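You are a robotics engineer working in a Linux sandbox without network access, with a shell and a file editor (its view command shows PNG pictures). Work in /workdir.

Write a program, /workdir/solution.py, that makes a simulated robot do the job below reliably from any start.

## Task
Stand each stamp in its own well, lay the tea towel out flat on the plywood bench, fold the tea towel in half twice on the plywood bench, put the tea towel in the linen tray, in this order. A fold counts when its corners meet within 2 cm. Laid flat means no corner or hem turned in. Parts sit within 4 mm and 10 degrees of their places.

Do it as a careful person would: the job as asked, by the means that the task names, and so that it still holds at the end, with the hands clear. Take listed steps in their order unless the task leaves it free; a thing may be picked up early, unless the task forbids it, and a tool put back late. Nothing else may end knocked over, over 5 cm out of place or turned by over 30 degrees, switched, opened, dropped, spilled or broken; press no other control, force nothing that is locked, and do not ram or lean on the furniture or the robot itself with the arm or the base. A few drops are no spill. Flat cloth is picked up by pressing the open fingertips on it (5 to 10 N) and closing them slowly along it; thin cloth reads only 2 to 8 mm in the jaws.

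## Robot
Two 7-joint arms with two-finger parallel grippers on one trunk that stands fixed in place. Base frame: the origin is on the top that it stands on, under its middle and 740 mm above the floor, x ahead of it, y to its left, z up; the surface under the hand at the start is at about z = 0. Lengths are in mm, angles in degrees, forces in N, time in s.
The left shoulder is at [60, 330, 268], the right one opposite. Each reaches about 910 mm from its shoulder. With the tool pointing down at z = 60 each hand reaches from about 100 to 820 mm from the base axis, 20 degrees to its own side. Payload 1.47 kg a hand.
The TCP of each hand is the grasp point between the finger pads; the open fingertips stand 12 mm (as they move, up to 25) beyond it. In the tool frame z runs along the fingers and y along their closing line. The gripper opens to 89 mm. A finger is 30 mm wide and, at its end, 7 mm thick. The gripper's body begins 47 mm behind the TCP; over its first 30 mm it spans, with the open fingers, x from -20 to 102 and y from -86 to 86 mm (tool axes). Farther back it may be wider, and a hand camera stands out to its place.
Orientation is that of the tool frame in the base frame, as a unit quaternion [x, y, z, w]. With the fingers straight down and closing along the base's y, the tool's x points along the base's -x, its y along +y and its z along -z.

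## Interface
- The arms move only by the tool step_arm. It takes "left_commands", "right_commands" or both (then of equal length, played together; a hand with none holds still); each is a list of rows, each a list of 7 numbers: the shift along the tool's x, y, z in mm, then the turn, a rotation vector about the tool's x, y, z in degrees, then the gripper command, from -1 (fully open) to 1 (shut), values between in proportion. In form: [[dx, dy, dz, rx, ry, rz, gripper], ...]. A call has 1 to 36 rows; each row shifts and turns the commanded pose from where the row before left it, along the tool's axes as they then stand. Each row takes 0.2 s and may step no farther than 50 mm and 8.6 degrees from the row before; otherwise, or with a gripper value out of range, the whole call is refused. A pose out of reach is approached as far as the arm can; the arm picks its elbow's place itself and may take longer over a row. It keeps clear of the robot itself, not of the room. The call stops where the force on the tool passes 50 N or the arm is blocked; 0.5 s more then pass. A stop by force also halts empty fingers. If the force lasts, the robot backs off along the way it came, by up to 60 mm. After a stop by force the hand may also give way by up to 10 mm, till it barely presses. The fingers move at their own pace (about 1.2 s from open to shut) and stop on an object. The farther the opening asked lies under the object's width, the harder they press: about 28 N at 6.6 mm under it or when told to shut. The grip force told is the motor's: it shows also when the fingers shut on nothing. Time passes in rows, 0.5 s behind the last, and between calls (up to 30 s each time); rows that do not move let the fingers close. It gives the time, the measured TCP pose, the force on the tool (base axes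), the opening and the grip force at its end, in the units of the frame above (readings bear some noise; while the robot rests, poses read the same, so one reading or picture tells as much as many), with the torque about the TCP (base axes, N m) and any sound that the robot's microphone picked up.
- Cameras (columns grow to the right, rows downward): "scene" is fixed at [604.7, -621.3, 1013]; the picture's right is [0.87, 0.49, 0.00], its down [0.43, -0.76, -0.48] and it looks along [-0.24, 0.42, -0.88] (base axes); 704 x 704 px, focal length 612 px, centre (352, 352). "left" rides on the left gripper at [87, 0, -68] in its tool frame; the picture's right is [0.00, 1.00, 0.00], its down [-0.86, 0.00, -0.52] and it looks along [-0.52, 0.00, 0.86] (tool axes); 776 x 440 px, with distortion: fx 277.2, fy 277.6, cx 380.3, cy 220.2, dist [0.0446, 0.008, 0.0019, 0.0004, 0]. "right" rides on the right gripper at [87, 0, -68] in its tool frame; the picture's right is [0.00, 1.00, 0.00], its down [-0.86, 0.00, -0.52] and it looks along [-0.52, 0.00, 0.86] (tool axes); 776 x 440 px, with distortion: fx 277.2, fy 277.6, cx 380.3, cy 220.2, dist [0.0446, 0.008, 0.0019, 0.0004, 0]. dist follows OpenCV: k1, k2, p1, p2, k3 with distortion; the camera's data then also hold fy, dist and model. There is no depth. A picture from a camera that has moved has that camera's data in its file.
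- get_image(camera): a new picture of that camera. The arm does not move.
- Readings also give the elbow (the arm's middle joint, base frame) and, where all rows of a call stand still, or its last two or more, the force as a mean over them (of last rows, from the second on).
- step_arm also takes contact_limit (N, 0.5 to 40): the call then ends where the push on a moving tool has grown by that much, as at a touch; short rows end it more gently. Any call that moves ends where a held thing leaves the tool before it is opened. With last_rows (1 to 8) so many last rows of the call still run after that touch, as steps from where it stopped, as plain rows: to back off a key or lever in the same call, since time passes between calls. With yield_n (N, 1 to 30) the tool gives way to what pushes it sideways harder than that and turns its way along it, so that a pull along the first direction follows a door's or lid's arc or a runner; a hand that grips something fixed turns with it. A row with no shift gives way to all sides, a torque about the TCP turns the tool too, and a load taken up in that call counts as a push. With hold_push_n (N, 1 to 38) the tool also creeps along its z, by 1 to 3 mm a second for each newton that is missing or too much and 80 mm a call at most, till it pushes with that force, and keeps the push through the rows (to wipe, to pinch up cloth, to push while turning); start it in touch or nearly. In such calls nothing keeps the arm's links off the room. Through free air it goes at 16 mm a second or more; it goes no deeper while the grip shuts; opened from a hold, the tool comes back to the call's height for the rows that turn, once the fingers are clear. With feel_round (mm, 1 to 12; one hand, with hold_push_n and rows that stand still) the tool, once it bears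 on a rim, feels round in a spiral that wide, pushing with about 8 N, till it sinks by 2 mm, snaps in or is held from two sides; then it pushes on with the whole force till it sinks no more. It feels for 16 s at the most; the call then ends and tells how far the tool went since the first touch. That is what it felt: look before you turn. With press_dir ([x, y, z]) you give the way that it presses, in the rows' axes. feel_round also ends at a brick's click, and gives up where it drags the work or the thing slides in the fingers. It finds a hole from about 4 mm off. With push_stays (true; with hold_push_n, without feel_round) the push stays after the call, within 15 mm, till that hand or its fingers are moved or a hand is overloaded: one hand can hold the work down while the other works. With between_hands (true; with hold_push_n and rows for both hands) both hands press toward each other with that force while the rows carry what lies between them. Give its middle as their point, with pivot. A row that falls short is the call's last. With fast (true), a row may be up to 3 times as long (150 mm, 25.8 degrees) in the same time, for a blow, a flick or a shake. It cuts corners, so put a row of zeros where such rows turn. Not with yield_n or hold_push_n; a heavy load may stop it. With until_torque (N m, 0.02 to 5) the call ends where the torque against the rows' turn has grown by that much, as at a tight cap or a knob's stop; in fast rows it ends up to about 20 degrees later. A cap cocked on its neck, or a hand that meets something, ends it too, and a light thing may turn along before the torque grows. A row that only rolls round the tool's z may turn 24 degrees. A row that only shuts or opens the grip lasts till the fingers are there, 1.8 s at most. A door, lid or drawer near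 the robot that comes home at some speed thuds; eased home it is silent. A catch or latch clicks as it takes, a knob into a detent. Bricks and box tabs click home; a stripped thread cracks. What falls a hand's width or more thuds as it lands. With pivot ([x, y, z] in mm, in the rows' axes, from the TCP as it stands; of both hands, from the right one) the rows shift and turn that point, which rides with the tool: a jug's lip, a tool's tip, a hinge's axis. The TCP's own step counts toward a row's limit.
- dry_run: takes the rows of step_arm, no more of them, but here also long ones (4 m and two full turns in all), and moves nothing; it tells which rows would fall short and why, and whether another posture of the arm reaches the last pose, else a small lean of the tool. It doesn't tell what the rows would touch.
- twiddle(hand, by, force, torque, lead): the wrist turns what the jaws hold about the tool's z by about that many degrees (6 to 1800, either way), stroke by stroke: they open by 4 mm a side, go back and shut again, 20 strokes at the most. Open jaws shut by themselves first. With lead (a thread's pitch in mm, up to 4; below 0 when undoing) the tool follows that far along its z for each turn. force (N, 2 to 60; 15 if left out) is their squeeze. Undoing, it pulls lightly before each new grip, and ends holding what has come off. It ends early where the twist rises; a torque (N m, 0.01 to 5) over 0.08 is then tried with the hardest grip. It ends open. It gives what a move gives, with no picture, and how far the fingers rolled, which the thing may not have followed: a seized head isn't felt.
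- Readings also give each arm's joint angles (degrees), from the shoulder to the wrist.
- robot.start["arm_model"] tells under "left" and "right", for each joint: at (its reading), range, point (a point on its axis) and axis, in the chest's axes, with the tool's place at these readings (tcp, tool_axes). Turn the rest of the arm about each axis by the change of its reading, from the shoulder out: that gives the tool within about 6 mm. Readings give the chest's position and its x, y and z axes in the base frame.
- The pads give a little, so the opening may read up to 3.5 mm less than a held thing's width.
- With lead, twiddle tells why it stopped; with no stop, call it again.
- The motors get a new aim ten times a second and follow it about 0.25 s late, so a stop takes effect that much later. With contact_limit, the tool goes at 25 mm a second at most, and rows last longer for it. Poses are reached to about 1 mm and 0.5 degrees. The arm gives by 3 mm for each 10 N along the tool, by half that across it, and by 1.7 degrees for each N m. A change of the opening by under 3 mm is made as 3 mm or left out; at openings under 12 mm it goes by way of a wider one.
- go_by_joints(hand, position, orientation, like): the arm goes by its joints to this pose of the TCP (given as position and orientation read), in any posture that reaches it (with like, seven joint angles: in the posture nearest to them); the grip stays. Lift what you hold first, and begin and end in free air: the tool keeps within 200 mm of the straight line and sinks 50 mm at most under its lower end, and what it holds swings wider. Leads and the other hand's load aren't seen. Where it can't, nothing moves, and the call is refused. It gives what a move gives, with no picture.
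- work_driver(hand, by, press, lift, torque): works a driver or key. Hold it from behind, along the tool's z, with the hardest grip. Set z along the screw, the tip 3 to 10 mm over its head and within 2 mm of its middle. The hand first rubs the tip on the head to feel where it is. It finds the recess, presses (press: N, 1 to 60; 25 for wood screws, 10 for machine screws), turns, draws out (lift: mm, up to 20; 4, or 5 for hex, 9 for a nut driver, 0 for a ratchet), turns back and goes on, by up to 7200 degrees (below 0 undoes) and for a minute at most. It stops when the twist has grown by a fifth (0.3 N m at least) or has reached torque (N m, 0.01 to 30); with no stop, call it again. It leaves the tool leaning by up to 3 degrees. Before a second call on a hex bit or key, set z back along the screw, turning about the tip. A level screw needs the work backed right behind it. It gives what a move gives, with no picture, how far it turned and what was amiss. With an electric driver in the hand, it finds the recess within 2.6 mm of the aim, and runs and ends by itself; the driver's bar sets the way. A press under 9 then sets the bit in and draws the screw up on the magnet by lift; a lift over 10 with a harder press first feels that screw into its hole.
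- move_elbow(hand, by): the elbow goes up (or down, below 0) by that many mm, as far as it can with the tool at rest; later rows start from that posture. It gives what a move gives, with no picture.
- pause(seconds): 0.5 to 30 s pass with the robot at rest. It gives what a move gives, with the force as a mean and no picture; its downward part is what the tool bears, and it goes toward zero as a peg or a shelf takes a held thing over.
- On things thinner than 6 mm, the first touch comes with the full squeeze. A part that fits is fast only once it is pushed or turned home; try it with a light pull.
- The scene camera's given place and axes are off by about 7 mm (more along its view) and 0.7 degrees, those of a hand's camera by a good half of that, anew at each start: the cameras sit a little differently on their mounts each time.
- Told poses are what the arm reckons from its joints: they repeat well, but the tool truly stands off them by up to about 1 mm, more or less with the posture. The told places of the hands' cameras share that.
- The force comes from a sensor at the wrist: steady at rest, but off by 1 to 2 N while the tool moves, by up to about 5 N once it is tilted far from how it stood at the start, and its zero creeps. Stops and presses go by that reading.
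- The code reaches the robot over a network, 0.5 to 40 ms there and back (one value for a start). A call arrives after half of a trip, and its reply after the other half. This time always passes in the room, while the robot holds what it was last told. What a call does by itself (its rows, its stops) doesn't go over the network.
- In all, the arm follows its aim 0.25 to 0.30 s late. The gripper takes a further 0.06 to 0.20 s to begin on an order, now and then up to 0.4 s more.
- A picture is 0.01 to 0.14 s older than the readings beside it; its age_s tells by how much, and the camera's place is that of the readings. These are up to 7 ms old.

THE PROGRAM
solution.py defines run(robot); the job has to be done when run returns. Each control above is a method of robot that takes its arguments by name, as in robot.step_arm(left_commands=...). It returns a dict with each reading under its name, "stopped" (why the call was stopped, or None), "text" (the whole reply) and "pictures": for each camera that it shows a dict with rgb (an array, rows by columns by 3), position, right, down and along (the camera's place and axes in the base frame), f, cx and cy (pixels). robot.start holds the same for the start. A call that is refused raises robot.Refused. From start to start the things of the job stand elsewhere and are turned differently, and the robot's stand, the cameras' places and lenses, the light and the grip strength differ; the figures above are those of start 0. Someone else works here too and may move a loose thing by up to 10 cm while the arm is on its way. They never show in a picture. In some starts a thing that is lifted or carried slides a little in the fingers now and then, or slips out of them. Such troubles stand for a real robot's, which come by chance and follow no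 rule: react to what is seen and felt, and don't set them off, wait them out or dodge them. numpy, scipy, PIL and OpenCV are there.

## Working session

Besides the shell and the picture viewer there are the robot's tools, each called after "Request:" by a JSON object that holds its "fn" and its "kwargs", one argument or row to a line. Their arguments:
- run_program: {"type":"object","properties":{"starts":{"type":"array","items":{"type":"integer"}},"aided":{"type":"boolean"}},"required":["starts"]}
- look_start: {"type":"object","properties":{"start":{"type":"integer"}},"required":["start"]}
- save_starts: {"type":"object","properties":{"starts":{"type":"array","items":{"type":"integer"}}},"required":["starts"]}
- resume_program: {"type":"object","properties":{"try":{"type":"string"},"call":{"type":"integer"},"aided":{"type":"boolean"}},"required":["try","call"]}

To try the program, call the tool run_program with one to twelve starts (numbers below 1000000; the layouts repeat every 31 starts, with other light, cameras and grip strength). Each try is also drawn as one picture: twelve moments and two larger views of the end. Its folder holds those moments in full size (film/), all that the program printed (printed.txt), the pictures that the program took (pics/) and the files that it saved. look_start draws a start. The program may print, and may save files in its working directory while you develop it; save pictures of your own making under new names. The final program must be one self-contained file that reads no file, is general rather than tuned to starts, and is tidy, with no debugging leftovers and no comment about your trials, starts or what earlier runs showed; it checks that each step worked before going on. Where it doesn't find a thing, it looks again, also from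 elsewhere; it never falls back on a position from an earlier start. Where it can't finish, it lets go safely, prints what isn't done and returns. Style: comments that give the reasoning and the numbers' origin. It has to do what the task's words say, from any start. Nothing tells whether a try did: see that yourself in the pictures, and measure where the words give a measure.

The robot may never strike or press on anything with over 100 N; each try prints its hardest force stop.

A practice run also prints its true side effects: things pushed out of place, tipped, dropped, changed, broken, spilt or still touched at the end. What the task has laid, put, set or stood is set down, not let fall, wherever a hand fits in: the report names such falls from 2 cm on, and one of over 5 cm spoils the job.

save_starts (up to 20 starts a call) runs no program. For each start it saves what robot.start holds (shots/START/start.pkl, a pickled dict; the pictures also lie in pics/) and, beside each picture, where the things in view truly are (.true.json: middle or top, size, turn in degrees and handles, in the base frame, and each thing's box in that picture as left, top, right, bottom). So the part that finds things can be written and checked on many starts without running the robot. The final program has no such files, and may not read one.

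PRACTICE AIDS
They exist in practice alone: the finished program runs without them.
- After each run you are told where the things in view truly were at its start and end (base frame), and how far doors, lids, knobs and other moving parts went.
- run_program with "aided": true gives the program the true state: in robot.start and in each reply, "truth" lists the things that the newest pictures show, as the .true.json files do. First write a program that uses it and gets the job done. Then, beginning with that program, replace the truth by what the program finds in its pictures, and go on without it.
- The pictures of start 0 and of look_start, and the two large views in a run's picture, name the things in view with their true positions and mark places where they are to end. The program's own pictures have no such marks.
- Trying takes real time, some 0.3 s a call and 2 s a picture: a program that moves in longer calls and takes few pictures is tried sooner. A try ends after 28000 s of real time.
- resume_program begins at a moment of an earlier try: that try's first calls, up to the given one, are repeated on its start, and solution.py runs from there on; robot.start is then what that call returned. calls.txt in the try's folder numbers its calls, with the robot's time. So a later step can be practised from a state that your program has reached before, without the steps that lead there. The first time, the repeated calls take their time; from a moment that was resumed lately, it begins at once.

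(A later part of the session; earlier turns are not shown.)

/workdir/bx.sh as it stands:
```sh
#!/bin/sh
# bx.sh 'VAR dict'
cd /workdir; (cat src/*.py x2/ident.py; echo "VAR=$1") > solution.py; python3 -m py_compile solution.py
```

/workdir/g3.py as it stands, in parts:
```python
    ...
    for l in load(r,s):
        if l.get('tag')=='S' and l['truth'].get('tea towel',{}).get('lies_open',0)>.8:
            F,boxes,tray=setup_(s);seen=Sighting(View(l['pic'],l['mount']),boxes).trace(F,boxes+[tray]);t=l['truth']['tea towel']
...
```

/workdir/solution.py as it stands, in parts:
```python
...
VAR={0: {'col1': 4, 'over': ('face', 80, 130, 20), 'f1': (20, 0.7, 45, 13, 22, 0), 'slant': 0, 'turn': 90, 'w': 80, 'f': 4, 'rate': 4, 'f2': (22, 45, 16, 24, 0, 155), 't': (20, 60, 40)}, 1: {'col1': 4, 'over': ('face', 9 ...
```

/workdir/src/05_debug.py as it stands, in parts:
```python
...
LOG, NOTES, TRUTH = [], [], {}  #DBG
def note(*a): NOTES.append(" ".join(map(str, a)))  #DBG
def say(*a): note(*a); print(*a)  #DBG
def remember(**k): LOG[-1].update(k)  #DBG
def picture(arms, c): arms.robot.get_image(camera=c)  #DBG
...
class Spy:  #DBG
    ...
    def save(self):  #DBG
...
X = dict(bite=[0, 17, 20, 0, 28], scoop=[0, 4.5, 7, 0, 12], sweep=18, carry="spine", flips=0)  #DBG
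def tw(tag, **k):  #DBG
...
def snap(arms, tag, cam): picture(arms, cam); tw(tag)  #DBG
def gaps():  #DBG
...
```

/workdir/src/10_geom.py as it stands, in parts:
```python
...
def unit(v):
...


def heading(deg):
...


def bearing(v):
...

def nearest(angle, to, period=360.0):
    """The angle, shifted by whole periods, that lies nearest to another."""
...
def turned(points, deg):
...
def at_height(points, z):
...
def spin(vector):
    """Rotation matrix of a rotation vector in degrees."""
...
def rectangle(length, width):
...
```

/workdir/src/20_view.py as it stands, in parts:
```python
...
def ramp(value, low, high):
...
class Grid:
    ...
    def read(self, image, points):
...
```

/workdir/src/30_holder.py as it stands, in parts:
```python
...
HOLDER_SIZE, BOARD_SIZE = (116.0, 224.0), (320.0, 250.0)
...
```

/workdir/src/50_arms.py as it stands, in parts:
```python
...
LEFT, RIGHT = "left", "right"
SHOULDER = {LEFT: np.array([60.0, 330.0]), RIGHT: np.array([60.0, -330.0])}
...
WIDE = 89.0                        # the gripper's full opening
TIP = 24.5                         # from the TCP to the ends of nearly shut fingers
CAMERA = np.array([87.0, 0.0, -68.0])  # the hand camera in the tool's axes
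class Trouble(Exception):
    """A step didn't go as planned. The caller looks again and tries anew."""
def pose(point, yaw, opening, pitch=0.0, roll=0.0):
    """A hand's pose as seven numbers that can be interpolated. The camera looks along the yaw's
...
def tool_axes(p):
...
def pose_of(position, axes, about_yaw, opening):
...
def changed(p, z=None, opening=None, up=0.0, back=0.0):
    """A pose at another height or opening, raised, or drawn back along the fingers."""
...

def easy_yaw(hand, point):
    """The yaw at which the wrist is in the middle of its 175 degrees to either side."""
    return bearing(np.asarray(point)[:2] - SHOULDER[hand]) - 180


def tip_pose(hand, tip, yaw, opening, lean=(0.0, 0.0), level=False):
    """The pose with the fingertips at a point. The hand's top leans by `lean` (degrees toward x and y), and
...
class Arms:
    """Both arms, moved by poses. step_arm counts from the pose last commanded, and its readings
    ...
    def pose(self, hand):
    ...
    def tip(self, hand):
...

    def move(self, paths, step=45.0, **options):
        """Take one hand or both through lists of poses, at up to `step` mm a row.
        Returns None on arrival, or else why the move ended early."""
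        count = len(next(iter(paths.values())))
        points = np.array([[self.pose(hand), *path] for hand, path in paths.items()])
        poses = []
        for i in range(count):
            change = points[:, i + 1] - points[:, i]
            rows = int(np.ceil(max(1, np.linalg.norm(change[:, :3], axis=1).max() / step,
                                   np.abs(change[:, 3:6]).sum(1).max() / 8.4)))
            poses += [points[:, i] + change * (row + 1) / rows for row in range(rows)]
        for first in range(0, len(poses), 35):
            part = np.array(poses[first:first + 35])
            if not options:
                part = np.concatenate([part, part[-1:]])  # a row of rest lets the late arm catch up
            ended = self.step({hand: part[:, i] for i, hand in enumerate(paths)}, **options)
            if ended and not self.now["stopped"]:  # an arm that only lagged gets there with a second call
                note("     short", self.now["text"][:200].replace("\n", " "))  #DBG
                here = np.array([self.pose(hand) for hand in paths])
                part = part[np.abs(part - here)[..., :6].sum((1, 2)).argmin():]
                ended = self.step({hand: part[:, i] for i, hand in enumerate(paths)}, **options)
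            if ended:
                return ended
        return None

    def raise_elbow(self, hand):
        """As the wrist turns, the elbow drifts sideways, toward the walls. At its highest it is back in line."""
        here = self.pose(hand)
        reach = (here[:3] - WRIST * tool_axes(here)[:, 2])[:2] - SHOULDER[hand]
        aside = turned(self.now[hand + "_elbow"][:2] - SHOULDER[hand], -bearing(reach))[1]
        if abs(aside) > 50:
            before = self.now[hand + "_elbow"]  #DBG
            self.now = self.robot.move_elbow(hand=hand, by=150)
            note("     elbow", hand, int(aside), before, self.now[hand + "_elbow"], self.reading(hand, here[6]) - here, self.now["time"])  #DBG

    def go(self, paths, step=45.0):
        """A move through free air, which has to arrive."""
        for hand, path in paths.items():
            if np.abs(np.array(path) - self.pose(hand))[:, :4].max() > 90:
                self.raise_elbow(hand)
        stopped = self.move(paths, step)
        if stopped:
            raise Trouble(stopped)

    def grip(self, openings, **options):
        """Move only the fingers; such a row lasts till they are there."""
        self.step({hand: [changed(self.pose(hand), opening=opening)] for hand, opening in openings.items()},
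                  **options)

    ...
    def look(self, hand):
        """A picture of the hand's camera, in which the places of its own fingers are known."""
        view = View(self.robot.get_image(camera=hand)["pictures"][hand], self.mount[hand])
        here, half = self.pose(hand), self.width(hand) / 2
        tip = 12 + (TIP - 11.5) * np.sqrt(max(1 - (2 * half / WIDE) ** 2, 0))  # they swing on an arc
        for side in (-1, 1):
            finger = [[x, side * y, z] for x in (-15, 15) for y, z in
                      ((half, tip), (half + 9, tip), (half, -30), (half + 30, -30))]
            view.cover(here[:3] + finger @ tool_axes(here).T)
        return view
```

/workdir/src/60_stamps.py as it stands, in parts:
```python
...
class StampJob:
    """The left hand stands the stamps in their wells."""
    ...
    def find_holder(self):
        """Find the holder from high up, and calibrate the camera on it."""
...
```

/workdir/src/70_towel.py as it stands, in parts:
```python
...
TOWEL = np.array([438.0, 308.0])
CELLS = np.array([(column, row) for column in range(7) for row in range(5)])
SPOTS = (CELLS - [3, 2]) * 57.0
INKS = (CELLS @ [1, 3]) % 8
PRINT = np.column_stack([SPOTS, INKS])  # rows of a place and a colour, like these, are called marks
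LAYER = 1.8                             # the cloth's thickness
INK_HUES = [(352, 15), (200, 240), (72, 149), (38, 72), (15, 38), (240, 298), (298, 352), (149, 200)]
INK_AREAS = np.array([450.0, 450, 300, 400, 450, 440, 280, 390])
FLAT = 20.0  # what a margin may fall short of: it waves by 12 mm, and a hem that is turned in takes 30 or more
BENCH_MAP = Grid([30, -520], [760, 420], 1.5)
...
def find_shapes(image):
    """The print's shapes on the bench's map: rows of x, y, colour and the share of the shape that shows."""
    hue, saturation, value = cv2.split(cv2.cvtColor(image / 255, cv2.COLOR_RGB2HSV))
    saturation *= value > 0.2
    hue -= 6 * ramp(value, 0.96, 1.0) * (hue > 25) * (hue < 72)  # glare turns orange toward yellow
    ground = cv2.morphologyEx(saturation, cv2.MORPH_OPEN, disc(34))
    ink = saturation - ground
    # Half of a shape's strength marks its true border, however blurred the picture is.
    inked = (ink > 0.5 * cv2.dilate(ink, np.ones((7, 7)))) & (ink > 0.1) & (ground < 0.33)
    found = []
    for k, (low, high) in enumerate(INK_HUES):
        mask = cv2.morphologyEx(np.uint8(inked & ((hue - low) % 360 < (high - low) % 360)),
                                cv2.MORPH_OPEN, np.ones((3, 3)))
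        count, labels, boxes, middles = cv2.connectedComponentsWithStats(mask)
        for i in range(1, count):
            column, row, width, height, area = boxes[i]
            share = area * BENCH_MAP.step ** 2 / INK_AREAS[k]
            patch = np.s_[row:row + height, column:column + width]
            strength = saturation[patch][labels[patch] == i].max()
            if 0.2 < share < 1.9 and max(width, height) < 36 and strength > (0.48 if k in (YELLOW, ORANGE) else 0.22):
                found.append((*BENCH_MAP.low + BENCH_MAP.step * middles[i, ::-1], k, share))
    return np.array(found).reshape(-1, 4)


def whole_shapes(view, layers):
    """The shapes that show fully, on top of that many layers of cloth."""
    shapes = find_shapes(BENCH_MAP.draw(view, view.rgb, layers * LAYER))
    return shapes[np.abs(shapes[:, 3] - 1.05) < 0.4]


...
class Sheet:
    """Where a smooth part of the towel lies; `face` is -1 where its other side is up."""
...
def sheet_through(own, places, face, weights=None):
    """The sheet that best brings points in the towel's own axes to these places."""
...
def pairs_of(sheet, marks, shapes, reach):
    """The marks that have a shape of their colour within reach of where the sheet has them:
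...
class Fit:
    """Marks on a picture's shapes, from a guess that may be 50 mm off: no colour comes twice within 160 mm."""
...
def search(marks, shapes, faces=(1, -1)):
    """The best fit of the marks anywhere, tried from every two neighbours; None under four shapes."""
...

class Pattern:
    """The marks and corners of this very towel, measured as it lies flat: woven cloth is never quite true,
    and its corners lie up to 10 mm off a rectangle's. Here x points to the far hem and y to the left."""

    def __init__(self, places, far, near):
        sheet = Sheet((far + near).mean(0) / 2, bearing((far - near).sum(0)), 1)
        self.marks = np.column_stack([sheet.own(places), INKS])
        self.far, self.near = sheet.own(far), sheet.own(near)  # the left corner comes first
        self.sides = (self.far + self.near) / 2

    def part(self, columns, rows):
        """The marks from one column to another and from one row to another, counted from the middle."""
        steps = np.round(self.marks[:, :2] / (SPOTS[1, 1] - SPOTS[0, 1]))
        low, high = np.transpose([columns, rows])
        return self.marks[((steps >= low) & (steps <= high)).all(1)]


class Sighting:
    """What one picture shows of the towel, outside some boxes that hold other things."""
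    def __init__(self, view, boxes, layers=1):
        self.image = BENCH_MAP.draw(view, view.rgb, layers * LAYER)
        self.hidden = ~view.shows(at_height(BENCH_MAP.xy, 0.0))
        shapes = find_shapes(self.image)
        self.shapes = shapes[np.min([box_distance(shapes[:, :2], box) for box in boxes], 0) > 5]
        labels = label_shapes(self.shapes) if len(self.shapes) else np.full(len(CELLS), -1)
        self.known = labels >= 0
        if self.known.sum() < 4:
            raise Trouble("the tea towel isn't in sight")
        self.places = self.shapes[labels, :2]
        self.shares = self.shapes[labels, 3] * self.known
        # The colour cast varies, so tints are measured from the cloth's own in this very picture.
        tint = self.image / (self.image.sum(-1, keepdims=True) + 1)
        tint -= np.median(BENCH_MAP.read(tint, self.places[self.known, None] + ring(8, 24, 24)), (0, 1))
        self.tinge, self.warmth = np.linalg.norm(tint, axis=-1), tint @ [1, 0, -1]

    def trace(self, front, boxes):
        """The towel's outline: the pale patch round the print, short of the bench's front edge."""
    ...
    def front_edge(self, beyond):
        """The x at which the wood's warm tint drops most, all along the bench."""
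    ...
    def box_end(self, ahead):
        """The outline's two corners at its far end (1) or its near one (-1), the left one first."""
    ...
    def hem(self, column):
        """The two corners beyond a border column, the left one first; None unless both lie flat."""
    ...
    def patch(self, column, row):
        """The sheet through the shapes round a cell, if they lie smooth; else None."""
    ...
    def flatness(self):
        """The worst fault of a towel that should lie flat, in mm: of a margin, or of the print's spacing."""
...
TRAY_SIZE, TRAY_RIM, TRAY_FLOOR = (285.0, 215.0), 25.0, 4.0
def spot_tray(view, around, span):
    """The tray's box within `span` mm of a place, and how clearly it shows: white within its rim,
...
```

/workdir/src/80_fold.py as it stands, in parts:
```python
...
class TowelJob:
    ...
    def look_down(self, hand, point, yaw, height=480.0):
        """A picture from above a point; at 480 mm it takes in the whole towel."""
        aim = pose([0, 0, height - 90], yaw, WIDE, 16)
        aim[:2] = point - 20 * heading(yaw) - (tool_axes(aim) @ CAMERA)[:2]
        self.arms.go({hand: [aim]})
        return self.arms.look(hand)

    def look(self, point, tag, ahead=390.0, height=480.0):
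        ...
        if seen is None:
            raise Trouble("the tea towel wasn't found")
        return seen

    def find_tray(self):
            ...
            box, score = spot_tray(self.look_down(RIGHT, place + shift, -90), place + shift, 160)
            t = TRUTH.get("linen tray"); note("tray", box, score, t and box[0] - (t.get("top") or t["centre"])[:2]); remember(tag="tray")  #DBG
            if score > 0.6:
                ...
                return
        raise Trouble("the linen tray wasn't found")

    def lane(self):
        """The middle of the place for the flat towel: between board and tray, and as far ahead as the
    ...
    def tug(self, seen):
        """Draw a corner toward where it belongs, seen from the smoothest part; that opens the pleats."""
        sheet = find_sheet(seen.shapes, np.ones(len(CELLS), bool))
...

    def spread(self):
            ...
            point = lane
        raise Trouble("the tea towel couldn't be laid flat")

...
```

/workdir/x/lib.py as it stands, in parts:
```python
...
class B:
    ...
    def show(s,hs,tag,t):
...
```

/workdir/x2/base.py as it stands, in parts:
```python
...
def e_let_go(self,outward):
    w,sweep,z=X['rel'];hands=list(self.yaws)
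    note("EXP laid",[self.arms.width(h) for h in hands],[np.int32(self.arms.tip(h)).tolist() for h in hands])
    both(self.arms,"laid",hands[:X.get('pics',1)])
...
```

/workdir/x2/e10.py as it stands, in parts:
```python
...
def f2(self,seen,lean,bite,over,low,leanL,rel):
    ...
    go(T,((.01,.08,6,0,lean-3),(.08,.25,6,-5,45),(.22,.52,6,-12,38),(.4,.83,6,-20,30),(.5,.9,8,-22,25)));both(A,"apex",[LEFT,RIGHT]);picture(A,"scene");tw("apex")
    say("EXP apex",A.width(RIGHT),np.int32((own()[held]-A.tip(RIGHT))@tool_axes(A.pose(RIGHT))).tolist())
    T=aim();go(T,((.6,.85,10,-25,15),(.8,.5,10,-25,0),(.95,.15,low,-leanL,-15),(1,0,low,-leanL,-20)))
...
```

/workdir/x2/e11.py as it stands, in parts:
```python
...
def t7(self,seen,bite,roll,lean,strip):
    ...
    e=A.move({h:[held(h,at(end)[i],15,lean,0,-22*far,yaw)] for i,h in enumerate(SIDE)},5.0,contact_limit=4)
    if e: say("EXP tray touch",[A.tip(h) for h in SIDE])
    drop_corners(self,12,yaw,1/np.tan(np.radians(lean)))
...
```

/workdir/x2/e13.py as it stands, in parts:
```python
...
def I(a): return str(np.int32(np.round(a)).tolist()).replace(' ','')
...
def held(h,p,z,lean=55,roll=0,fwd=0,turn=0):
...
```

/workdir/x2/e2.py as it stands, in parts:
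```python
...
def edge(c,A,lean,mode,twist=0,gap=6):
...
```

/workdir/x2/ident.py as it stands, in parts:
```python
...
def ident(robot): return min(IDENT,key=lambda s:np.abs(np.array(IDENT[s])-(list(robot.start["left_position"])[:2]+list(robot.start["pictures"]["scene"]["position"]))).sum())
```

```bash
cd /workdir && python3 - <<'E'
p='src/70_towel.py';s=open(p).read()
s=s.replace('(38, 72), (15, 38)','(35, 72), (15, 35)').replace('hue -= 6 * ramp','hue -= 3 * ramp').replace('[450.0, 450, 300, 400, 450, 440, 280, 390]','[450.0, 410, 290, 495, 435, 430, 320, 410]')
s=s.replace('FLAT = 20.0  # what a margin may fall short of: it waves by 12 mm, and a hem that is turned in takes 30 or more','FLAT = 15.0  # what a margin may fall short by: hems wave by 7 mm, and one that is turned in takes 20 or more')
s=s.replace('''        self.shares = self.shapes[labels, 3] * self.known
''','''        self.shares = self.shapes[labels, 3] * self.known
        faint = np.flatnonzero(self.shares < 0.6)
        for cell in faint if len(faint) < 3 else []:  # glare can take a shape that its neighbours vouch for
            sheet = self.patch(*CELLS[cell])
            if sheet:
                self.places[cell], self.shares[cell] = sheet.point(SPOTS[cell]), 1.0
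''')
s=s.replace('''    return shapes[np.abs(shapes[:, 3] - 1.05) < 0.4]''','''    return shapes[np.abs(shapes[:, 3] - 1.1) < 0.45]''')
s=s.replace('''        self.marks = np.column_stack([sheet.own(places), INKS])''','''        self.marks = np.column_stack([sheet.own(seen.places), INKS])''').replace('def __init__(self, places, far, near):','def __init__(self, seen, far, near):')
open(p,'w').write(s)

p='src/50_arms.py';s=open(p).read()
s=s.replace('''def easy_yaw(''','''def finger_length(opening):
    """From the TCP to the fingertips, which swing on an arc as they close."""
    return 12 + (TIP - 11.5) * np.sqrt(max(1 - (opening / WIDE) ** 2, 0))


def easy_yaw(''')
s=s.replace('''        tip = 12 + (TIP - 11.5) * np.sqrt(max(1 - (2 * half / WIDE) ** 2, 0))  # they swing on an arc
''','''        tip = finger_length(2 * half)
''')
a=s.index('    def move(self');b=s.index('    def raise_elbow')
s=s[:a]+'''    def between(self, paths, step):
        """Rows of all these hands' poses, up to `step` mm and a row's turn apart."""
        points = np.array([[self.pose(hand), *path] for hand, path in paths.items()]).swapaxes(0, 1)
        poses = []
        for start, change in zip(points, np.diff(points, axis=0)):
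            rows = int(np.ceil(max(1, np.linalg.norm(change[:, :3], axis=1).max() / step,
                                   np.abs(change[:, 3:6]).sum(1).max() / 8.4)))
            poses += [start + change * (row + 1) / rows for row in range(rows)]
        return np.array(poses)

    def move(self, paths, step=45.0, **options):
        """Take one hand or both through lists of poses, at up to `step` mm a row.
        Returns None on arrival, or else why the move ended early."""
        poses = self.between(paths, step)
        for first in range(0, len(poses), 35):
            part = poses[first:first + 35]
            if not options:
                part = np.concatenate([part, part[-1:]])  # a row of rest lets the late arm catch up
            ended = self.step({hand: part[:, i] for i, hand in enumerate(paths)}, **options)
            if ended and not self.now["stopped"]:  # an arm that only lagged gets there with a second call
                note("     short", self.now["text"][:200].replace("\\n", " "))  #DBG
                here = np.array([self.pose(hand) for hand in paths])
                part = part[np.abs(part - here)[..., :6].sum((1, 2)).argmin():]
                ended = self.step({hand: part[:, i] for i, hand in enumerate(paths)}, **options)
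            if ended:
                return ended
        return None

'''+s[b:]
a=s.index('    def go(self');b=s.index('    def grip(')
s=s[:a]+'''    def go(self, paths, step=45.0):
        """A move through free air, which has to arrive. A long turn is made in parts, for the elbow's sake."""
        poses = self.between(paths, step)
        turning = np.abs(np.diff(poses[..., 3], axis=0)).max(1).sum() if len(poses) > 1 else 0
        for part in np.array_split(poses, int(turning // 110) + 1):
            for i, hand in enumerate(paths):
                if np.abs(part[:, i] - self.pose(hand))[:, :4].max() > 50:
                    self.raise_elbow(hand)
            stopped = self.move({hand: part[:, i] for i, hand in enumerate(paths)}, step + 0.01)
            if stopped:
                raise Trouble(stopped)

'''+s[b:]
s=s.replace('np.abs(change[:, 3:6]).sum(1).max() / 8.4)))','np.abs(change[:, 3:6]).sum(1).max() / 8.4) - 1e-6))').replace('step + 0.01)','step)')
open(p,'w').write(s)
E
rm src/80_fold.py
cat > src/75_cloth.py <<'E'


# ---------------------------------------------------------------- the hands on cloth

SIDE = {LEFT: 1, RIGHT: -1}
PARKED = {LEFT: pose([400, 220, 300], -240, WIDE), RIGHT: pose([380, -430, 380], -200, WIDE)}


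def pair_at(middle, deg, span):
    return middle + np.outer([0.5, -0.5], span * heading(deg))


def corner_pose(hand, place, z, lean, roll=0.0, tilt=0.0, turn=0.0):
    """A shut hand that leans in from its own side, to hold a corner by its two faces. At roll 0 one finger
    lies above the other; at roll 90 the cloth hangs straight down from them. The tilt swings the hand's
    top ahead, and the turn is about the vertical."""
    yaw = -180 - SIDE[hand] * roll
    axes = (spin([0, 0, turn]) @ spin([0, tilt, 0]) @ spin([-SIDE[hand] * lean, 0, 0])
            @ tool_axes(pose([0, 0, 0], yaw, 0)))
    return pose_of(at_height(place, z) - TIP * axes[:, 2], axes, yaw + turn, 0.0)


def opened(p, opening):
    """A leaning pose at another opening, with the lower fingertip still where it was."""
    axes = tool_axes(p)
    shift = [0, np.sign(axes[2, 1]) * (opening - p[6]) / 2, finger_length(p[6]) - finger_length(opening)]
    return changed(p + [*axes @ shift, 0, 0, 0, 0], opening=opening)


def share_out(pair, end):
    """Which hand takes which of two points, with which yaw, so that they can go on to lie side by side
    round `end`. The cameras face away from each other, unless there is room for one between the hands."""
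    span, options = np.linalg.norm(pair[0] - pair[1]), []
    for left, right in (pair, pair[::-1]):
        points, bar = {LEFT: left, RIGHT: right}, bearing(left - right)
        turn = nearest(90 - bar, 0)
        for inward in (None, LEFT, RIGHT) if span > 215 else (None,):
            cost, yaws = abs(turn) / 60 + max(abs(turn) - 125, 0) + 0.2 * bool(inward), {}
            for hand, point in points.items():
                first, last = easy_yaw(hand, point), easy_yaw(hand, end + [0, SIDE[hand] * span / 2])
                yaws[hand] = nearest(bar + 180 * ((hand == LEFT) != (hand == inward)), (first + last - turn) / 2)
                wrist = max(abs(yaws[hand] - first), abs(yaws[hand] + turn - last))
                lean = tip_pose(hand, at_height(point, 0.0), yaws[hand], 0, level=True)[4]
                cost += max(wrist - 155, 0) + wrist / 200 + abs(lean) / 8
            options.append((cost, points, yaws))
    return min(options, key=lambda option: option[0])[1:]


class Cloth:
    """Three ways to move cloth: slide it under open fingertips, pinch up a ridge of it, or take two corners
    by their faces. Only the last leaves the hems as they are, and it needs them to stick out over an edge."""

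    def __init__(self, arms):
        self.arms, self.yaws, self.bar, self.by_corners = arms, {}, 0.0, False

    def tips(self):
        return np.array([self.arms.tip(hand)[:2] for hand in SIDE])

    def span(self):
        return np.linalg.norm(np.subtract(*self.tips()))

    @staticmethod
    def way_up(hand, start):
        """Poses that lead off the cloth, then up and away from the robot, where the elbows have room."""
        x, y, z = changed(start, back=-TIP)[:3]
        return [changed(start, up=30 * (z < 30))] + [
            tip_pose(hand, np.array([max(x, ahead), y, max(z, height)]), start[3], start[6])
            for ahead, height in ((200, 90), (360, 190))]

    def park(self, hands):
        """Out of the way; one after the other where one stands ahead of the other."""
        ways = {hand: self.way_up(hand, self.arms.pose(hand)) + [PARKED[hand]] for hand in hands
                if np.abs(self.arms.pose(hand) - PARKED[hand]).max() > 10}
        if len(ways) > 1 and np.subtract(*self.tips())[1] > 180:
            return self.arms.go(ways)
        for hand in sorted(ways, key=lambda one: -ways[one][0][0]):
            self.arms.go({hand: ways[hand]})

    def hover(self, grips):
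        """Bring the hands to 30 mm above these poses, the one nearer to the robot first."""
        self.park([hand for hand in SIDE if hand not in grips or len(grips) > 1])
        for hand in sorted(grips, key=lambda one: grips[one][0]):
            self.arms.go({hand: self.way_up(hand, grips[hand])[::-1]})
            self.arms.raise_elbow(hand)

    def press(self, grips, force):
        self.arms.move({hand: [changed(grip, up=2)] for hand, grip in grips.items()}, 6.0, contact_limit=force - 1)
        self.arms.step({hand: [self.arms.pose(hand)] * 4 for hand in grips}, hold_push_n=force)

    def check_hold(self, hands):
        note("EXP hold", [self.arms.width(hand) for hand in hands])  #DBG
        if min(self.arms.width(hand) for hand in hands) < 1.0:  # one layer reads 1.5 mm at the least
            raise Trouble("the fingers didn't get hold of the tea towel")

    # ---- sliding

    def slide(self, points, yaw, opening, layers, legs, marks):
        """Press on the cloth and slide it as one piece, by legs of a shift and a turn about the points' middle.
        Cloth holds to the pads better than to the wood, so 5 N do. `marks` are the shapes as last seen."""
        middle = np.mean(list(points.values()), 0)

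        def poses(motion):
            return {hand: tip_pose(hand, at_height(middle + motion[:2] + turned(point - middle, motion[2]),
                                                   layers * LAYER + finger_length(opening) - TIP - 2),
                                   yaw + motion[2], opening, level=True) for hand, point in points.items()}

        done = np.zeros(3)
        grips = poses(done)
        self.hover(grips)
        hand = next(iter(points))
        shapes = whole_shapes(self.arms.look(hand), layers)
        stayed, moved = (len(pairs_of(Sheet([0, 0], 0, 1), marks, shapes, reach)[0]) for reach in (16, 80))
        tw("hover", marks=marks, layers=layers, mount=self.arms.mount[hand]); note("EXP hover", stayed, moved, len(shapes))  #DBG
        if stayed <= moved / 2 and X.get("strict"):
            raise Trouble("the tea towel is no longer where it was")
        self.press(grips, 5)
        deeper = {hand: self.arms.pose(hand)[2] - grips[hand][2] for hand in points}
        for leg in np.array(legs, float):
            rows = int(np.clip(max(np.linalg.norm(leg[:2]) / 6, abs(leg[2]) / 5), 2, 32))
            stations = [poses(done + leg * min(row / rows, 1)) for row in range(1, rows + 3)]
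            ended = self.arms.step({hand: [changed(station[hand], up=deeper[hand]) for station in stations]
                                    for hand in points}, hold_push_n=5)
            if ended:
                raise Trouble(ended)
            done += leg
            for hand in points:
                deeper[hand] = self.arms.pose(hand)[2] - stations[-1][hand][2]
                self.arms.raise_elbow(hand)
        self.arms.move({hand: [changed(self.arms.pose(hand), up=32)] for hand in points}, 10.0)

    # ---- by ridges

    def take_ridges(self, points, yaws):
        """Gather 45 mm of cloth into a ridge, pressing with 7 N; that works anywhere on the towel."""
        grips = {hand: tip_pose(hand, at_height(points[hand], 0.0), yaws[hand], 45, level=True) for hand in points}
        self.hover(grips)
        self.press(grips, 7)
        self.yaws, self.bar = dict(yaws), bearing(np.subtract(*self.tips()))
        self.arms.grip({hand: 0.0 for hand in points}, hold_push_n=7)
        self.check_hold(points)

    def lead(self, stations, step=20.0, **options):
        """Lead two ridges through stations of both places and a height. The hands turn with the line between them."""
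        paths = {hand: [] for hand in SIDE}
        for places, z in stations:
            turn = nearest(bearing(places[0] - places[1]) - self.bar, 0)
            self.bar += turn
            for hand, place in zip(SIDE, places):
                self.yaws[hand] += turn
                paths[hand].append(tip_pose(hand, at_height(place, z), self.yaws[hand], 0.0))
        if options:
            self.arms.move(paths, step, **options)
        else:
            self.arms.go(paths, step)

    def drop_ridges(self):
        self.arms.step({hand: [changed(self.arms.pose(hand), opening=opening) for opening in (10, 20, 30, 30, 30)]
                        for hand in self.yaws})
        self.arms.move({hand: [changed(self.arms.pose(hand), up=30)] for hand in self.yaws}, 10.0)
        self.yaws = {}

    # ---- by corners

    def reach_out(self, corners):
        """Hands above and outside two corners. From there the cameras look back at the towel."""
        self.arms.go({hand: [changed(self.arms.pose(hand), z=max(self.arms.pose(hand)[2], 130)),
                             tip_pose(hand, at_height(corner + [-50, 70 * SIDE[hand]], 130.0), -180, 75, [0, 25 * SIDE[hand]])]
                      for hand, corner in zip(SIDE, corners)}, 30.0)

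    def take_corners(self, x, sides, bite):
        """The open jaws go down beside two corners that stick out over the bench's edge, then in round them.
        The lower finger, from 46 mm down, scoops up a corner that droops; the upper one shuts on it."""
        def through(*stations):
            return {hand: [opened(corner_pose(hand, [x, y + SIDE[hand] * out], z, 55), opening)
                           for out, z, opening in stations] for hand, y in zip(SIDE, sides)}

        self.arms.go(through((20, 45, 75)), 30.0)
        if self.arms.move(through((20, -46, 75)), 12.0, contact_limit=6):
            raise Trouble("a hand met the bench on its way to a corner")
        self.arms.go(through((-bite, -46, 75)), 8.0)
        self.arms.move(through((-bite, -12, 45), (-bite, -2, 22), (-bite, 0, 12), (-bite, 0, 0)), 4.0)
        self.arms.grip({hand: 0.0 for hand in SIDE})
        self.by_corners = True
        snap(self.arms, "held", "scene"); jaws(self.arms)  #DBG
        self.check_hold(SIDE)

    def carry(self, stations, step, **options):
        """Carry two corners through stations of both places, then the height and angles of corner_pose."""
        rows = np.array([[*np.ravel(places), *rest, 0, 0, 0][:9] for places, *rest in stations], float)
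        rows = np.vstack([rows[:1]] + [np.linspace(a, b, int(np.abs(b - a)[5:].sum() / 20) + 2)[1:]
                                       for a, b in zip(rows, rows[1:])])
        for hand in SIDE:
            self.arms.raise_elbow(hand)
        ended = self.arms.move({hand: [corner_pose(hand, row[2 * i:2 * i + 2], *row[4:]) for row in rows]
                                for i, hand in enumerate(SIDE)}, step, **options)
        if ended and not options:
            raise Trouble(ended)
        self.check_hold(SIDE)

    def drop_corners(self, opening):
        """Lift the upper fingers, and draw the hands off along their own length, so that nothing is dragged."""
        self.arms.step({hand: [opened(changed(self.arms.pose(hand), opening=3), opening)] * 4 for hand in SIDE})
        self.by_corners = False
        self.arms.move({hand: [changed(self.arms.pose(hand), back=44)] for hand in SIDE}, 6.0)
        self.arms.move({hand: [changed(self.arms.pose(hand), up=70)] for hand in SIDE}, 20.0)

    # ---- after a mishap

    def give_up_hold(self, place):
        """Lower what is still held onto the bench round a place, open, and rise. A towel that hangs by one
        corner is 100 mm longer, so it first goes higher, to clear the front edge."""
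        hands = list(SIDE) if self.by_corners else list(self.yaws)
        tips = np.array([self.arms.tip(hand) for hand in hands])
        if any(self.arms.width(hand) > 1 for hand in hands) and tips[:, 2].max() > 55:
            top, ends = tips[:, 2].max(), tips[:, :2] - tips[:, :2].mean(0) + place
            top = min(top + 100, 530) if top > 250 else top
            for places, z in ((tips[:, :2], top), (ends + [130, 0], top), (ends + [60, 0], top / 2), (ends, 35)):
                self.arms.move({hand: [corner_pose(hand, point, z, 50, 80, -25 * ramp(z, 250, 450)) if self.by_corners
                                       else tip_pose(hand, at_height(point, z), self.arms.pose(hand)[3], 0.0)]
                                for hand, point in zip(hands, places)}, 20.0)
        if hands:
            self.arms.grip({hand: 40.0 for hand in hands})
        self.yaws, self.by_corners = {}, False
        low = [hand for hand in SIDE if self.arms.tip(hand)[2] < 100]
        if low:
            self.arms.move({hand: [changed(self.arms.pose(hand), back=44),
                                   changed(self.arms.pose(hand), back=44, up=70)] for hand in low}, 15.0)
E
cat > src/80_job.py <<'E'


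# ---------------------------------------------------------------- spreading and folding the towel

BOARD_ROOM, TRAY_ROOM = 195.0, 205.0  # what the turning towel and the leaning hands need beside the lane's middle
JAWS_OUT = 27.0                       # the jaws' middle beyond the bench's edge; the gripper's body then clears it
OVERHANG = {1: 31.0, 2: 33.0, 4: 38.0}  # by layers: with several, the shortest has to reach the jaws too
BITE = {1: 20.0, 2: 24.0, 4: 28.0}
# The hands' height, lean and roll on the way down in a fold: at the top, ..., for the check, ..., at the end.
# They roll with the cloth, from hanging to lying.
FIRST_FOLD = [(204, 55, 80), (165, 55, 80), (105, 52, 88), (60, 45, 35), (24, 45, 8), (15, 45, 0)]
SECOND_FOLD = [(145, 55, 90), (110, 52, 100), (58, 47, 112), (24, 45, 148), (18, 45, 155)]


class Undone(Trouble):
    """The towel doesn't lie folded as it should, and has to be spread anew."""


class TowelJob:
    """Both hands spread the towel, fold it twice and lay it in the tray. Each step takes the end that faces
    the bench's front edge, in a lane between the stamp board and the tray."""

    def __init__(self, arms, boxes):
        self.arms, self.cloth, self.boxes = arms, Cloth(arms), boxes
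        self.board_side = min((middle + turned(rectangle(*size), yaw))[:, 1].min() for middle, yaw, size in boxes)
        self.tray, self.tray_shift, self.front, self.lane = None, 0.0, None, -50.0
        self.pattern, self.folds, self.tugs = None, 0, 0

    def at(self, back, span):
        """Two places astride the lane, that far back from the front edge."""
        return pair_at([self.front - back, self.lane], 90, span)

    # ---- looking

    def look_down(self, hand, point, yaw, height=480.0):
        """A picture from above a point; at 480 mm it takes in the whole towel."""
        self.cloth.park([other for other in SIDE if other != hand or self.arms.tip(hand)[2] < 250])
        aim = pose([0, 0, height - 90], yaw, WIDE, 16)
        aim[:2] = point - 20 * heading(yaw) - (tool_axes(aim) @ CAMERA)[:2]
        self.arms.go({hand: [aim]})
        return self.arms.look(hand)

    def look(self, ahead=390.0, layers=1):
        """The towel, sought in the lane and then to either side of it."""
        seen, y = None, self.lane
        for step in (-150, 300, -150, 0):
            view = self.look_down(LEFT, np.array([ahead, np.clip(y, -230, 130)]), -270, 480 if layers == 1 else 430)
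            tw("S" if layers == 1 else "F%d" % (layers // 2), mount=self.arms.mount[LEFT], top=0)  #DBG
            try:
                seen = Sighting(view, self.boxes, layers)
            except Trouble:
                y += step
                continue
            self.front = self.front or seen.front_edge(self.boxes[0][0][0] + BOARD_SIZE[0] / 2 + 10)
            if seen.trace(self.front, self.boxes + [self.tray]).whole or abs(seen.box[0][1] - y) < 15:
                break
            y = seen.box[0][1]
        if seen is None:
            raise Undone("the tea towel wasn't found")
        return seen

    # ---- the tray

    def find_tray(self):
        place = np.array([400.0, -400.0]) if self.tray is None else self.tray[0]
        for shift in ([0, 0], [0, -120], [60, 100]):
            box, score = spot_tray(self.look_down(RIGHT, place + shift, -90), place + shift, 160)
            t = TRUTH.get("linen tray"); note("EXP tray", box[:2], round(score, 2), t and box[0] - (t.get("top") or t["centre"])[:2]); remember(tag="tray")  #DBG
            if score > 0.6:
                self.tray = box
                return
        raise Trouble("the linen tray wasn't found")

    def shift_tray(self, by):
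        """Take the tray by its right wall, and slide it that far to the left."""
        middle, yaw, size = self.tray
        wall = middle + turned([0, 3 - size[1] / 2], yaw)
        hold = nearest(yaw, easy_yaw(RIGHT, wall), 180)
        grip, end = (tip_pose(RIGHT, at_height(wall + [0, y], TRAY_FLOOR + 7), hold, 32, level=True) for y in (0, by))
        self.cloth.hover({RIGHT: grip})
        if self.arms.move({RIGHT: [grip]}, 5.0, contact_limit=4):
            raise Trouble("the fingers missed the tray's wall")
        self.arms.grip({RIGHT: 0.0})
        note("EXP wall", self.arms.width(RIGHT), by)  #DBG
        if self.arms.width(RIGHT) > 1:
            start = self.arms.tip(RIGHT)[1]
            self.arms.move({RIGHT: [changed(end, opening=0.0)]}, 5.0, contact_limit=12)
            self.tray_shift += self.arms.tip(RIGHT)[1] - start
        self.arms.grip({RIGHT: 32.0})
        self.arms.move({RIGHT: [changed(self.arms.pose(RIGHT), up=32)]}, 10.0)
        self.find_tray()

    def clear_lane(self):
        """Choose the lane. Where it is too narrow, the tray stands aside till it is needed."""
        self.find_tray()
        for _ in range(3):
            middle, yaw, size = self.tray
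            least = (middle + turned(rectangle(*size), yaw))[:, 1].max() + TRAY_ROOM
            self.lane = min(max(least, -50), self.board_side - BOARD_ROOM)
            if least < self.lane + 8:
                return
            self.shift_tray(self.lane - least - 3)
        raise Trouble("there is no room to spread the tea towel")

    def put_tray_back(self):
        self.find_tray()
        for _ in range(3):
            if abs(self.tray_shift) > 5:
                self.shift_tray(-self.tray_shift)

    # ---- taking an end

    def take_end(self, seen, corners, layers):
        """Slide an end out over the front edge, and take it by its corners. Returns the motion of the towel."""
        width, outward = np.linalg.norm(corners[0] - corners[1]), turned(unit(corners[0] - corners[1]), -90)
        motion = sheet_through(corners, self.at(-OVERHANG[layers], width), 1)
        if layers == 1:  # a single layer can only be pulled, by both corners
            points = dict(zip(SIDE, pair_at(corners.mean(0) - 50 * outward, bearing(outward) + 90, width - 90)))
            yaw, opening = -180 - motion.yaw, 50.0
        else:
            points = {RIGHT: corners.mean(0) - 0.33 * seen.box[2][0] * outward}
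            yaw, opening = -90 - motion.yaw, 80.0
        middle = np.mean(list(points.values()), 0)
        marks = seen.shapes[(seen.shapes[:, 3] > 0.6) & ((corners[0] - seen.shapes[:, :2]) @ outward < 310)]
        self.cloth.slide(points, yaw, opening, layers, [[*motion.point(middle) - middle, motion.yaw]], marks)
        self.cloth.reach_out(motion.point(corners))
        marks = marks[motion.point(marks[:, :2])[:, 0] < self.front - 20]
        fit = Fit(motion, marks, whole_shapes(self.arms.look(LEFT), layers))
        tw("out", mount=self.arms.mount[LEFT], marks=marks, motion=(motion.middle, motion.yaw))  #DBG
        if fit.count < 3:
            raise Trouble("the tea towel didn't slide to the edge")
        ends = fit.points(corners)
        note("EXP out", fit.count, len(marks), I(ends - motion.point(corners)), "true", I(near_true(self, ends) - ends))  #DBG
        if np.abs(ends - motion.point(corners))[:, 0].max() > 12:
            raise Trouble("the tea towel didn't slide to the edge")
        self.cloth.take_corners(self.front + JAWS_OUT, ends[:, 1], BITE[layers])
        return fit.sheet

    def hang(self):
        """Lift the held hem till the towel hangs free in front of the bench. Returns the stations that draw it
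        back on over the edge, which strips out a lower hem that would curl under, and the hands' span."""
        span, top = self.cloth.span() - 4, TOWEL[0] + 6
        self.cloth.carry([(self.cloth.tips(), 20, 55)] + [(self.at(back, span), *rest) for back, *rest in (
            (0, 90, 55, 40, -5), (30, 220, 60, 80, -10), (20, 340, 60, 80, -20), (0, top, 60, 80, -30),
            (-28, top, 60, 80, -35))], 30.0)
        return [(self.at(back, span), *rest) for back, *rest in (
            (-28, top, 60, 80, -35), (-28, top - 89, 60, 80, -30), (70, top - 124, 60, 80, -10), (180, 255, 55, 80, 5))], span

    # ---- spreading

    def turn_by_corners(self):
        """Lay the towel on its other face. It is let go on the slope, still taut, so the hem falls outward."""
        stations, span = self.hang()
        back = min(X["over"], self.front - 185)
        self.cloth.carry(stations + [(self.at(back - 100, span), 165, 50, 100, 22), (self.at(back, span), 80, 48, 130, 32)], 20.0)
        snap(self.arms, "low", "scene")  #DBG
        self.arms.step({hand: [changed(self.arms.pose(hand), opening=30)] * 4 for hand in SIDE})
        self.cloth.by_corners = False
        self.arms.go({hand: [changed(self.arms.pose(hand), back=45), changed(self.arms.pose(hand), back=45, up=70) + [25, 0, 0, 0, 0, 0, 0],
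                             changed(corner_pose(hand, place, 200, 30, 40), opening=50)]
                      for hand, place in zip(SIDE, self.at(200, span + 60))}, 20.0)

    def turn_by_ridges(self, length):
        """Lift two ridges till `length` mm of towel hang free, and draw it back on over the front edge."""
        tips, bar, span = self.cloth.tips(), self.cloth.bar, self.cloth.span()
        start, turn, top = tips.mean(0), nearest(90 - bar, 0), length + 10
        way = self.at(40, 0)[0] - start
        self.cloth.lead([(pair_at(start + way * gone, bar + turn * turning, span), z) for gone, turning, z in (
            (0, 0, 40), (0.1, 0.3, top * 0.35), (0.3, 0.65, top * 0.7), (0.6, 0.9, top * 0.92), (1, 1, top))], 30.0)
        self.cloth.lead([(self.at(40, 268), top)], 5.0, contact_limit=3)  # draws out the pleats between the hands
        span, end = self.cloth.span() - 6, min(length + 22, self.front - 170)
        self.cloth.lead([(self.at(back, span), z) for back, z in (
            (-30, top), (-30, top - 5), (-30, top - 75), (80, top - 130), (end - 130, 70), (end - 40, 16), (end, 6))])
        self.cloth.drop_ridges()

    def open_column(self, seen):
        """The two ends of a column near a short hem that lies open to view, and its number; or None.
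        The second column is the better one: it leaves cloth on both sides of the fingers."""
        shown, options = seen.shares.reshape(7, 5) > 0.5, []
        for column, beside in ((0, 1), (6, 5), (1, 2), (5, 4)):
            ends = seen.places[[5 * column, 5 * column + 4]]
            if (shown[[column, beside]][:, [0, 4]].all() and np.linalg.norm(ends[0] - ends[1]) > 175
                    and ends[:, 1].max() < self.board_side - 15 and ends[:, 0].max() < self.front - 20):
                score = shown[[column, beside]].sum() + ends[:, 0].mean() / 100 + 4 * (column in (1, 5))
                options.append((score, ends + np.outer([8, -8], unit(ends[0] - ends[1])), column))
        return max(options, key=lambda option: option[0])[1:] if options else None

    def tug(self, seen, fit):
        """Draw a corner toward where it belongs, seen from the smoothest part; that opens the pleats."""
        middle, options = seen.places[seen.known].mean(0), []
        for corner in rectangle(*TOWEL):
            cell = np.where(seen.shares > 0.4, np.linalg.norm(SPOTS - corner, axis=1), np.inf).argmin()
            place = seen.places[cell]
            pull = fit.sheet.point(SPOTS[cell]) - place if fit else 120 * unit(place - middle)
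            hidden = (seen.shares[CELLS[:, 1] == CELLS[cell, 1]] < 0.5).sum()
            options.append((min(np.linalg.norm(pull), 140) + 20 * hidden - np.linalg.norm(SPOTS[cell] - corner), place, pull))
        _, place, pull = sorted(options, key=lambda option: -option[0])[self.tugs // 2 % 4]
        self.tugs += 1
        end = np.clip(place + unit(pull) * np.clip(np.linalg.norm(pull), 70, 140),
                      [150, self.lane - 170], [self.front - 40, self.board_side - 25])
        hand = LEFT if place[1] > -150 else RIGHT
        yaw = nearest(bearing(pull) + 90, easy_yaw(hand, place), 180)
        self.cloth.take_ridges({hand: place}, {hand: yaw})
        self.arms.go({hand: [tip_pose(hand, at_height(place + (end - place) * gone, z), yaw, 0)
                             for gone, z in ((0, 30), (0.3, 80), (0.8, 70), (1, 14))]}, 20.0)
        self.cloth.drop_ridges()

    def draw_back(self, seen, fit):
        """Pull a smooth towel that sticks out over the front edge back onto the bench, by its near part."""
        places = fit.places[(fit.places[:, 0] > 225) & (fit.places[:, 0] < max(fit.places[:, 0].min() + 85, 300))]
        if len(places) < 2 or np.ptp(places[:, 1]) < 200:
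            return False
        by = np.clip(fit.points(rectangle(*TOWEL))[:, 0].max() - self.front + 22, 18, 80)
        note("EXP draw back", round(by))  #DBG
        self.cloth.slide({LEFT: places[places[:, 1].argmax()], RIGHT: places[places[:, 1].argmin()]},
                         -180, 50.0, 1, [[-by, 0, 0]], seen.shapes)
        return True

    def spread(self):
        """Work on the towel till it lies flat. Returns the sighting that shows it so, and its far corners."""
        self.clear_lane()
        for _ in range(14):
            seen = self.look()
            fit = search(PRINT, seen.shapes)
            t = TRUTH.get("tea towel"); say("flat?", round(seen.flatness(), 1), fit and fit.count, seen.overhangs, t and t["lies_open"], I(arcs(self)[:, 0]))  #DBG
            if seen.overhangs and fit and fit.count > 14 and self.draw_back(seen, fit):
                continue
            column = max((0, 6), key=lambda c: np.mean([*seen.places[seen.known & (abs(CELLS[:, 0] - c) < 2), 0], 0]))
            far = seen.hem(column)
            if far is not None and np.subtract(*far)[1] > 200 and np.linalg.norm(np.subtract(*far)) > TOWEL[1] - 25:
                if seen.flatness() < FLAT:
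                    self.pattern = Pattern(seen, far, seen.hem(6 - column))
                    order(self, far, seen.hem(6 - column))  #DBG
                    return seen, far
                self.take_end(seen, far, 1)
                self.turn_by_corners()
            elif self.open_column(seen):
                ends, column = self.open_column(seen)
                self.cloth.take_ridges(*share_out(ends, self.at(380, 0)[0]))
                self.turn_by_ridges(TOWEL[0] / 2 + abs(SPOTS[5 * column, 0]) + 4)
            else:
                self.tug(seen, fit)
        raise Trouble("the tea towel couldn't be laid flat")

    # ---- folding

    def lay_over(self, guess, lying, held, way, stations, layers):
        """Lay the held end on the lying one, ahead (way 1) or back (-1). Each end is given as its two corners
        and the marks next to it; `guess` is about where the lying one is.

        The hands come down a roof's slope, so that the part in the air hangs straight and pulls at nothing.
        Where the corners land is settled early, when the fold forms; the hands can't change it at the end.
        So the print is checked half-way down, and if the fold isn't right, they go up and form it anew."""
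        span, leads = self.cloth.span(), np.full(2, X["lead"][layers - 1] * 1.0)
        tests = list(X["tests"][layers - 1])  #DBG
        for again in range(len(tests) + 3, -1, -1):
            fit = Fit(guess, lying[1], whole_shapes(self.arms.look(LEFT), layers))
            tw("apex", mount=self.arms.mount[LEFT])  #DBG
            if fit.count < 3:
                raise Undone("the tea towel shifted while it was folded")
            guess, corners = fit.sheet, fit.points(lying[0])
            across = unit(corners[0] - corners[1])
            onward, ends = way * turned(across, -90), pair_at(corners.mean(0), bearing(across), span)
            side = (fit.sheet.point(held[0]).mean(0) - corners.mean(0)) @ across
            note("EXP apex", fit.count, I(corners - [self.front, 0]), "true", I(near_true(self, corners, 1) - corners), "side", round(side))  #DBG
            late = X["late"]
            if tests: c, g, late = tests.pop(0); leads = c - g * side * np.array([1, -1])  #DBG

            def station(short, aside, z, *angles):
                return (ends - np.outer(short, onward) + aside * across, z, *angles)

            top = station(stations[0][0] + 28 - leads, side * late, *stations[0])
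            self.cloth.carry([top, station(stations[1][0] - leads, side * late * 0.6, *stations[1]),
                              station(stations[2][0] - leads, 0, *stations[2])], 14.0)
            shapes = whole_shapes(self.arms.look(LEFT), layers + 2)
            tw("check", mount=self.arms.mount[LEFT])  #DBG
            over = overshoot(sheet_through(held[0], corners, 1), held, shapes, onward)
            f2 = Fit(guess, lying[1][np.linalg.norm(lying[1][:, :2] - lying[0].mean(0), axis=1) < 999], shapes)  #DBG
            say("EXP lay", I(leads), late, "side", round(side), "over", over is not None and I(over), overshoot.more, "low", f2.count, f2.count > 1 and I(f2.points(lying[0]) - corners))  #DBG
            if over is None:
                over = np.zeros(2)
            if not tests and (np.abs(over).max() < X["tol"] or not again):
                break
            self.cloth.carry([station(stations[2][0] - leads, 0, *stations[2]),
                              station(stations[1][0] - leads, side * late * 0.6, *stations[1]), top], 14.0)
            mean = over.mean()
            leads = np.clip(leads - 1.2 * mean - X["skew"] * (over - mean), -15, 40)
        # The lifted hem springs on by 10 mm as it lies down.
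        self.cloth.carry([station(np.maximum(z - leads, 10) - over * (z < 50), 0, z, *angles) for z, *angles in stations[2:]], 12.0)
        snap(self.arms, "laid", "scene"); note("EXP laid", gaps())  #DBG
        self.cloth.drop_corners(20 + 2 * layers)
        snap(self.arms, "folded", "scene"); report(self, "F%d" % layers, onward, across)  #DBG

    def fold_once(self):
        """The towel is hung up by its far hem and drawn back on till half of it lies; then that hem goes ahead."""
        seen, far = self.spread()
        self.take_end(seen, far, 1)
        stations, span = self.hang()
        self.cloth.carry(stations + [(self.at(340, span), 170, 50, 80, 25)], 20.0)
        self.cloth.carry([(self.at(340, span), 170, 50, 80, 25), (self.at(275, span), 196, 55, 80, 8),
                          (self.at(236, span), *FIRST_FOLD[0])], 15.0)
        pattern = self.pattern
        self.lay_over(sheet_through(pattern.near, self.at(20, TOWEL[1]), -1), (pattern.near, pattern.part((-3, -2), (-2, 2))),
                      (pattern.far, pattern.part((1, 1), (-2, 2))), 1, FIRST_FOLD, 1)

    def set_square(self, layers):
        """Turn the folded towel, clear of the front edge, till the end to be taken faces that edge.
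        Returns a sighting of it there, and the fit of its upper layer."""
        marks, middle, yaw, back = {2: (self.pattern.part((1, 3), (-2, 2)), TOWEL * [0.25, 0], 90, 205),
                                    4: (self.pattern.part((-3, -1), (-2, -1)), TOWEL / -4, 180, 150)}[layers]
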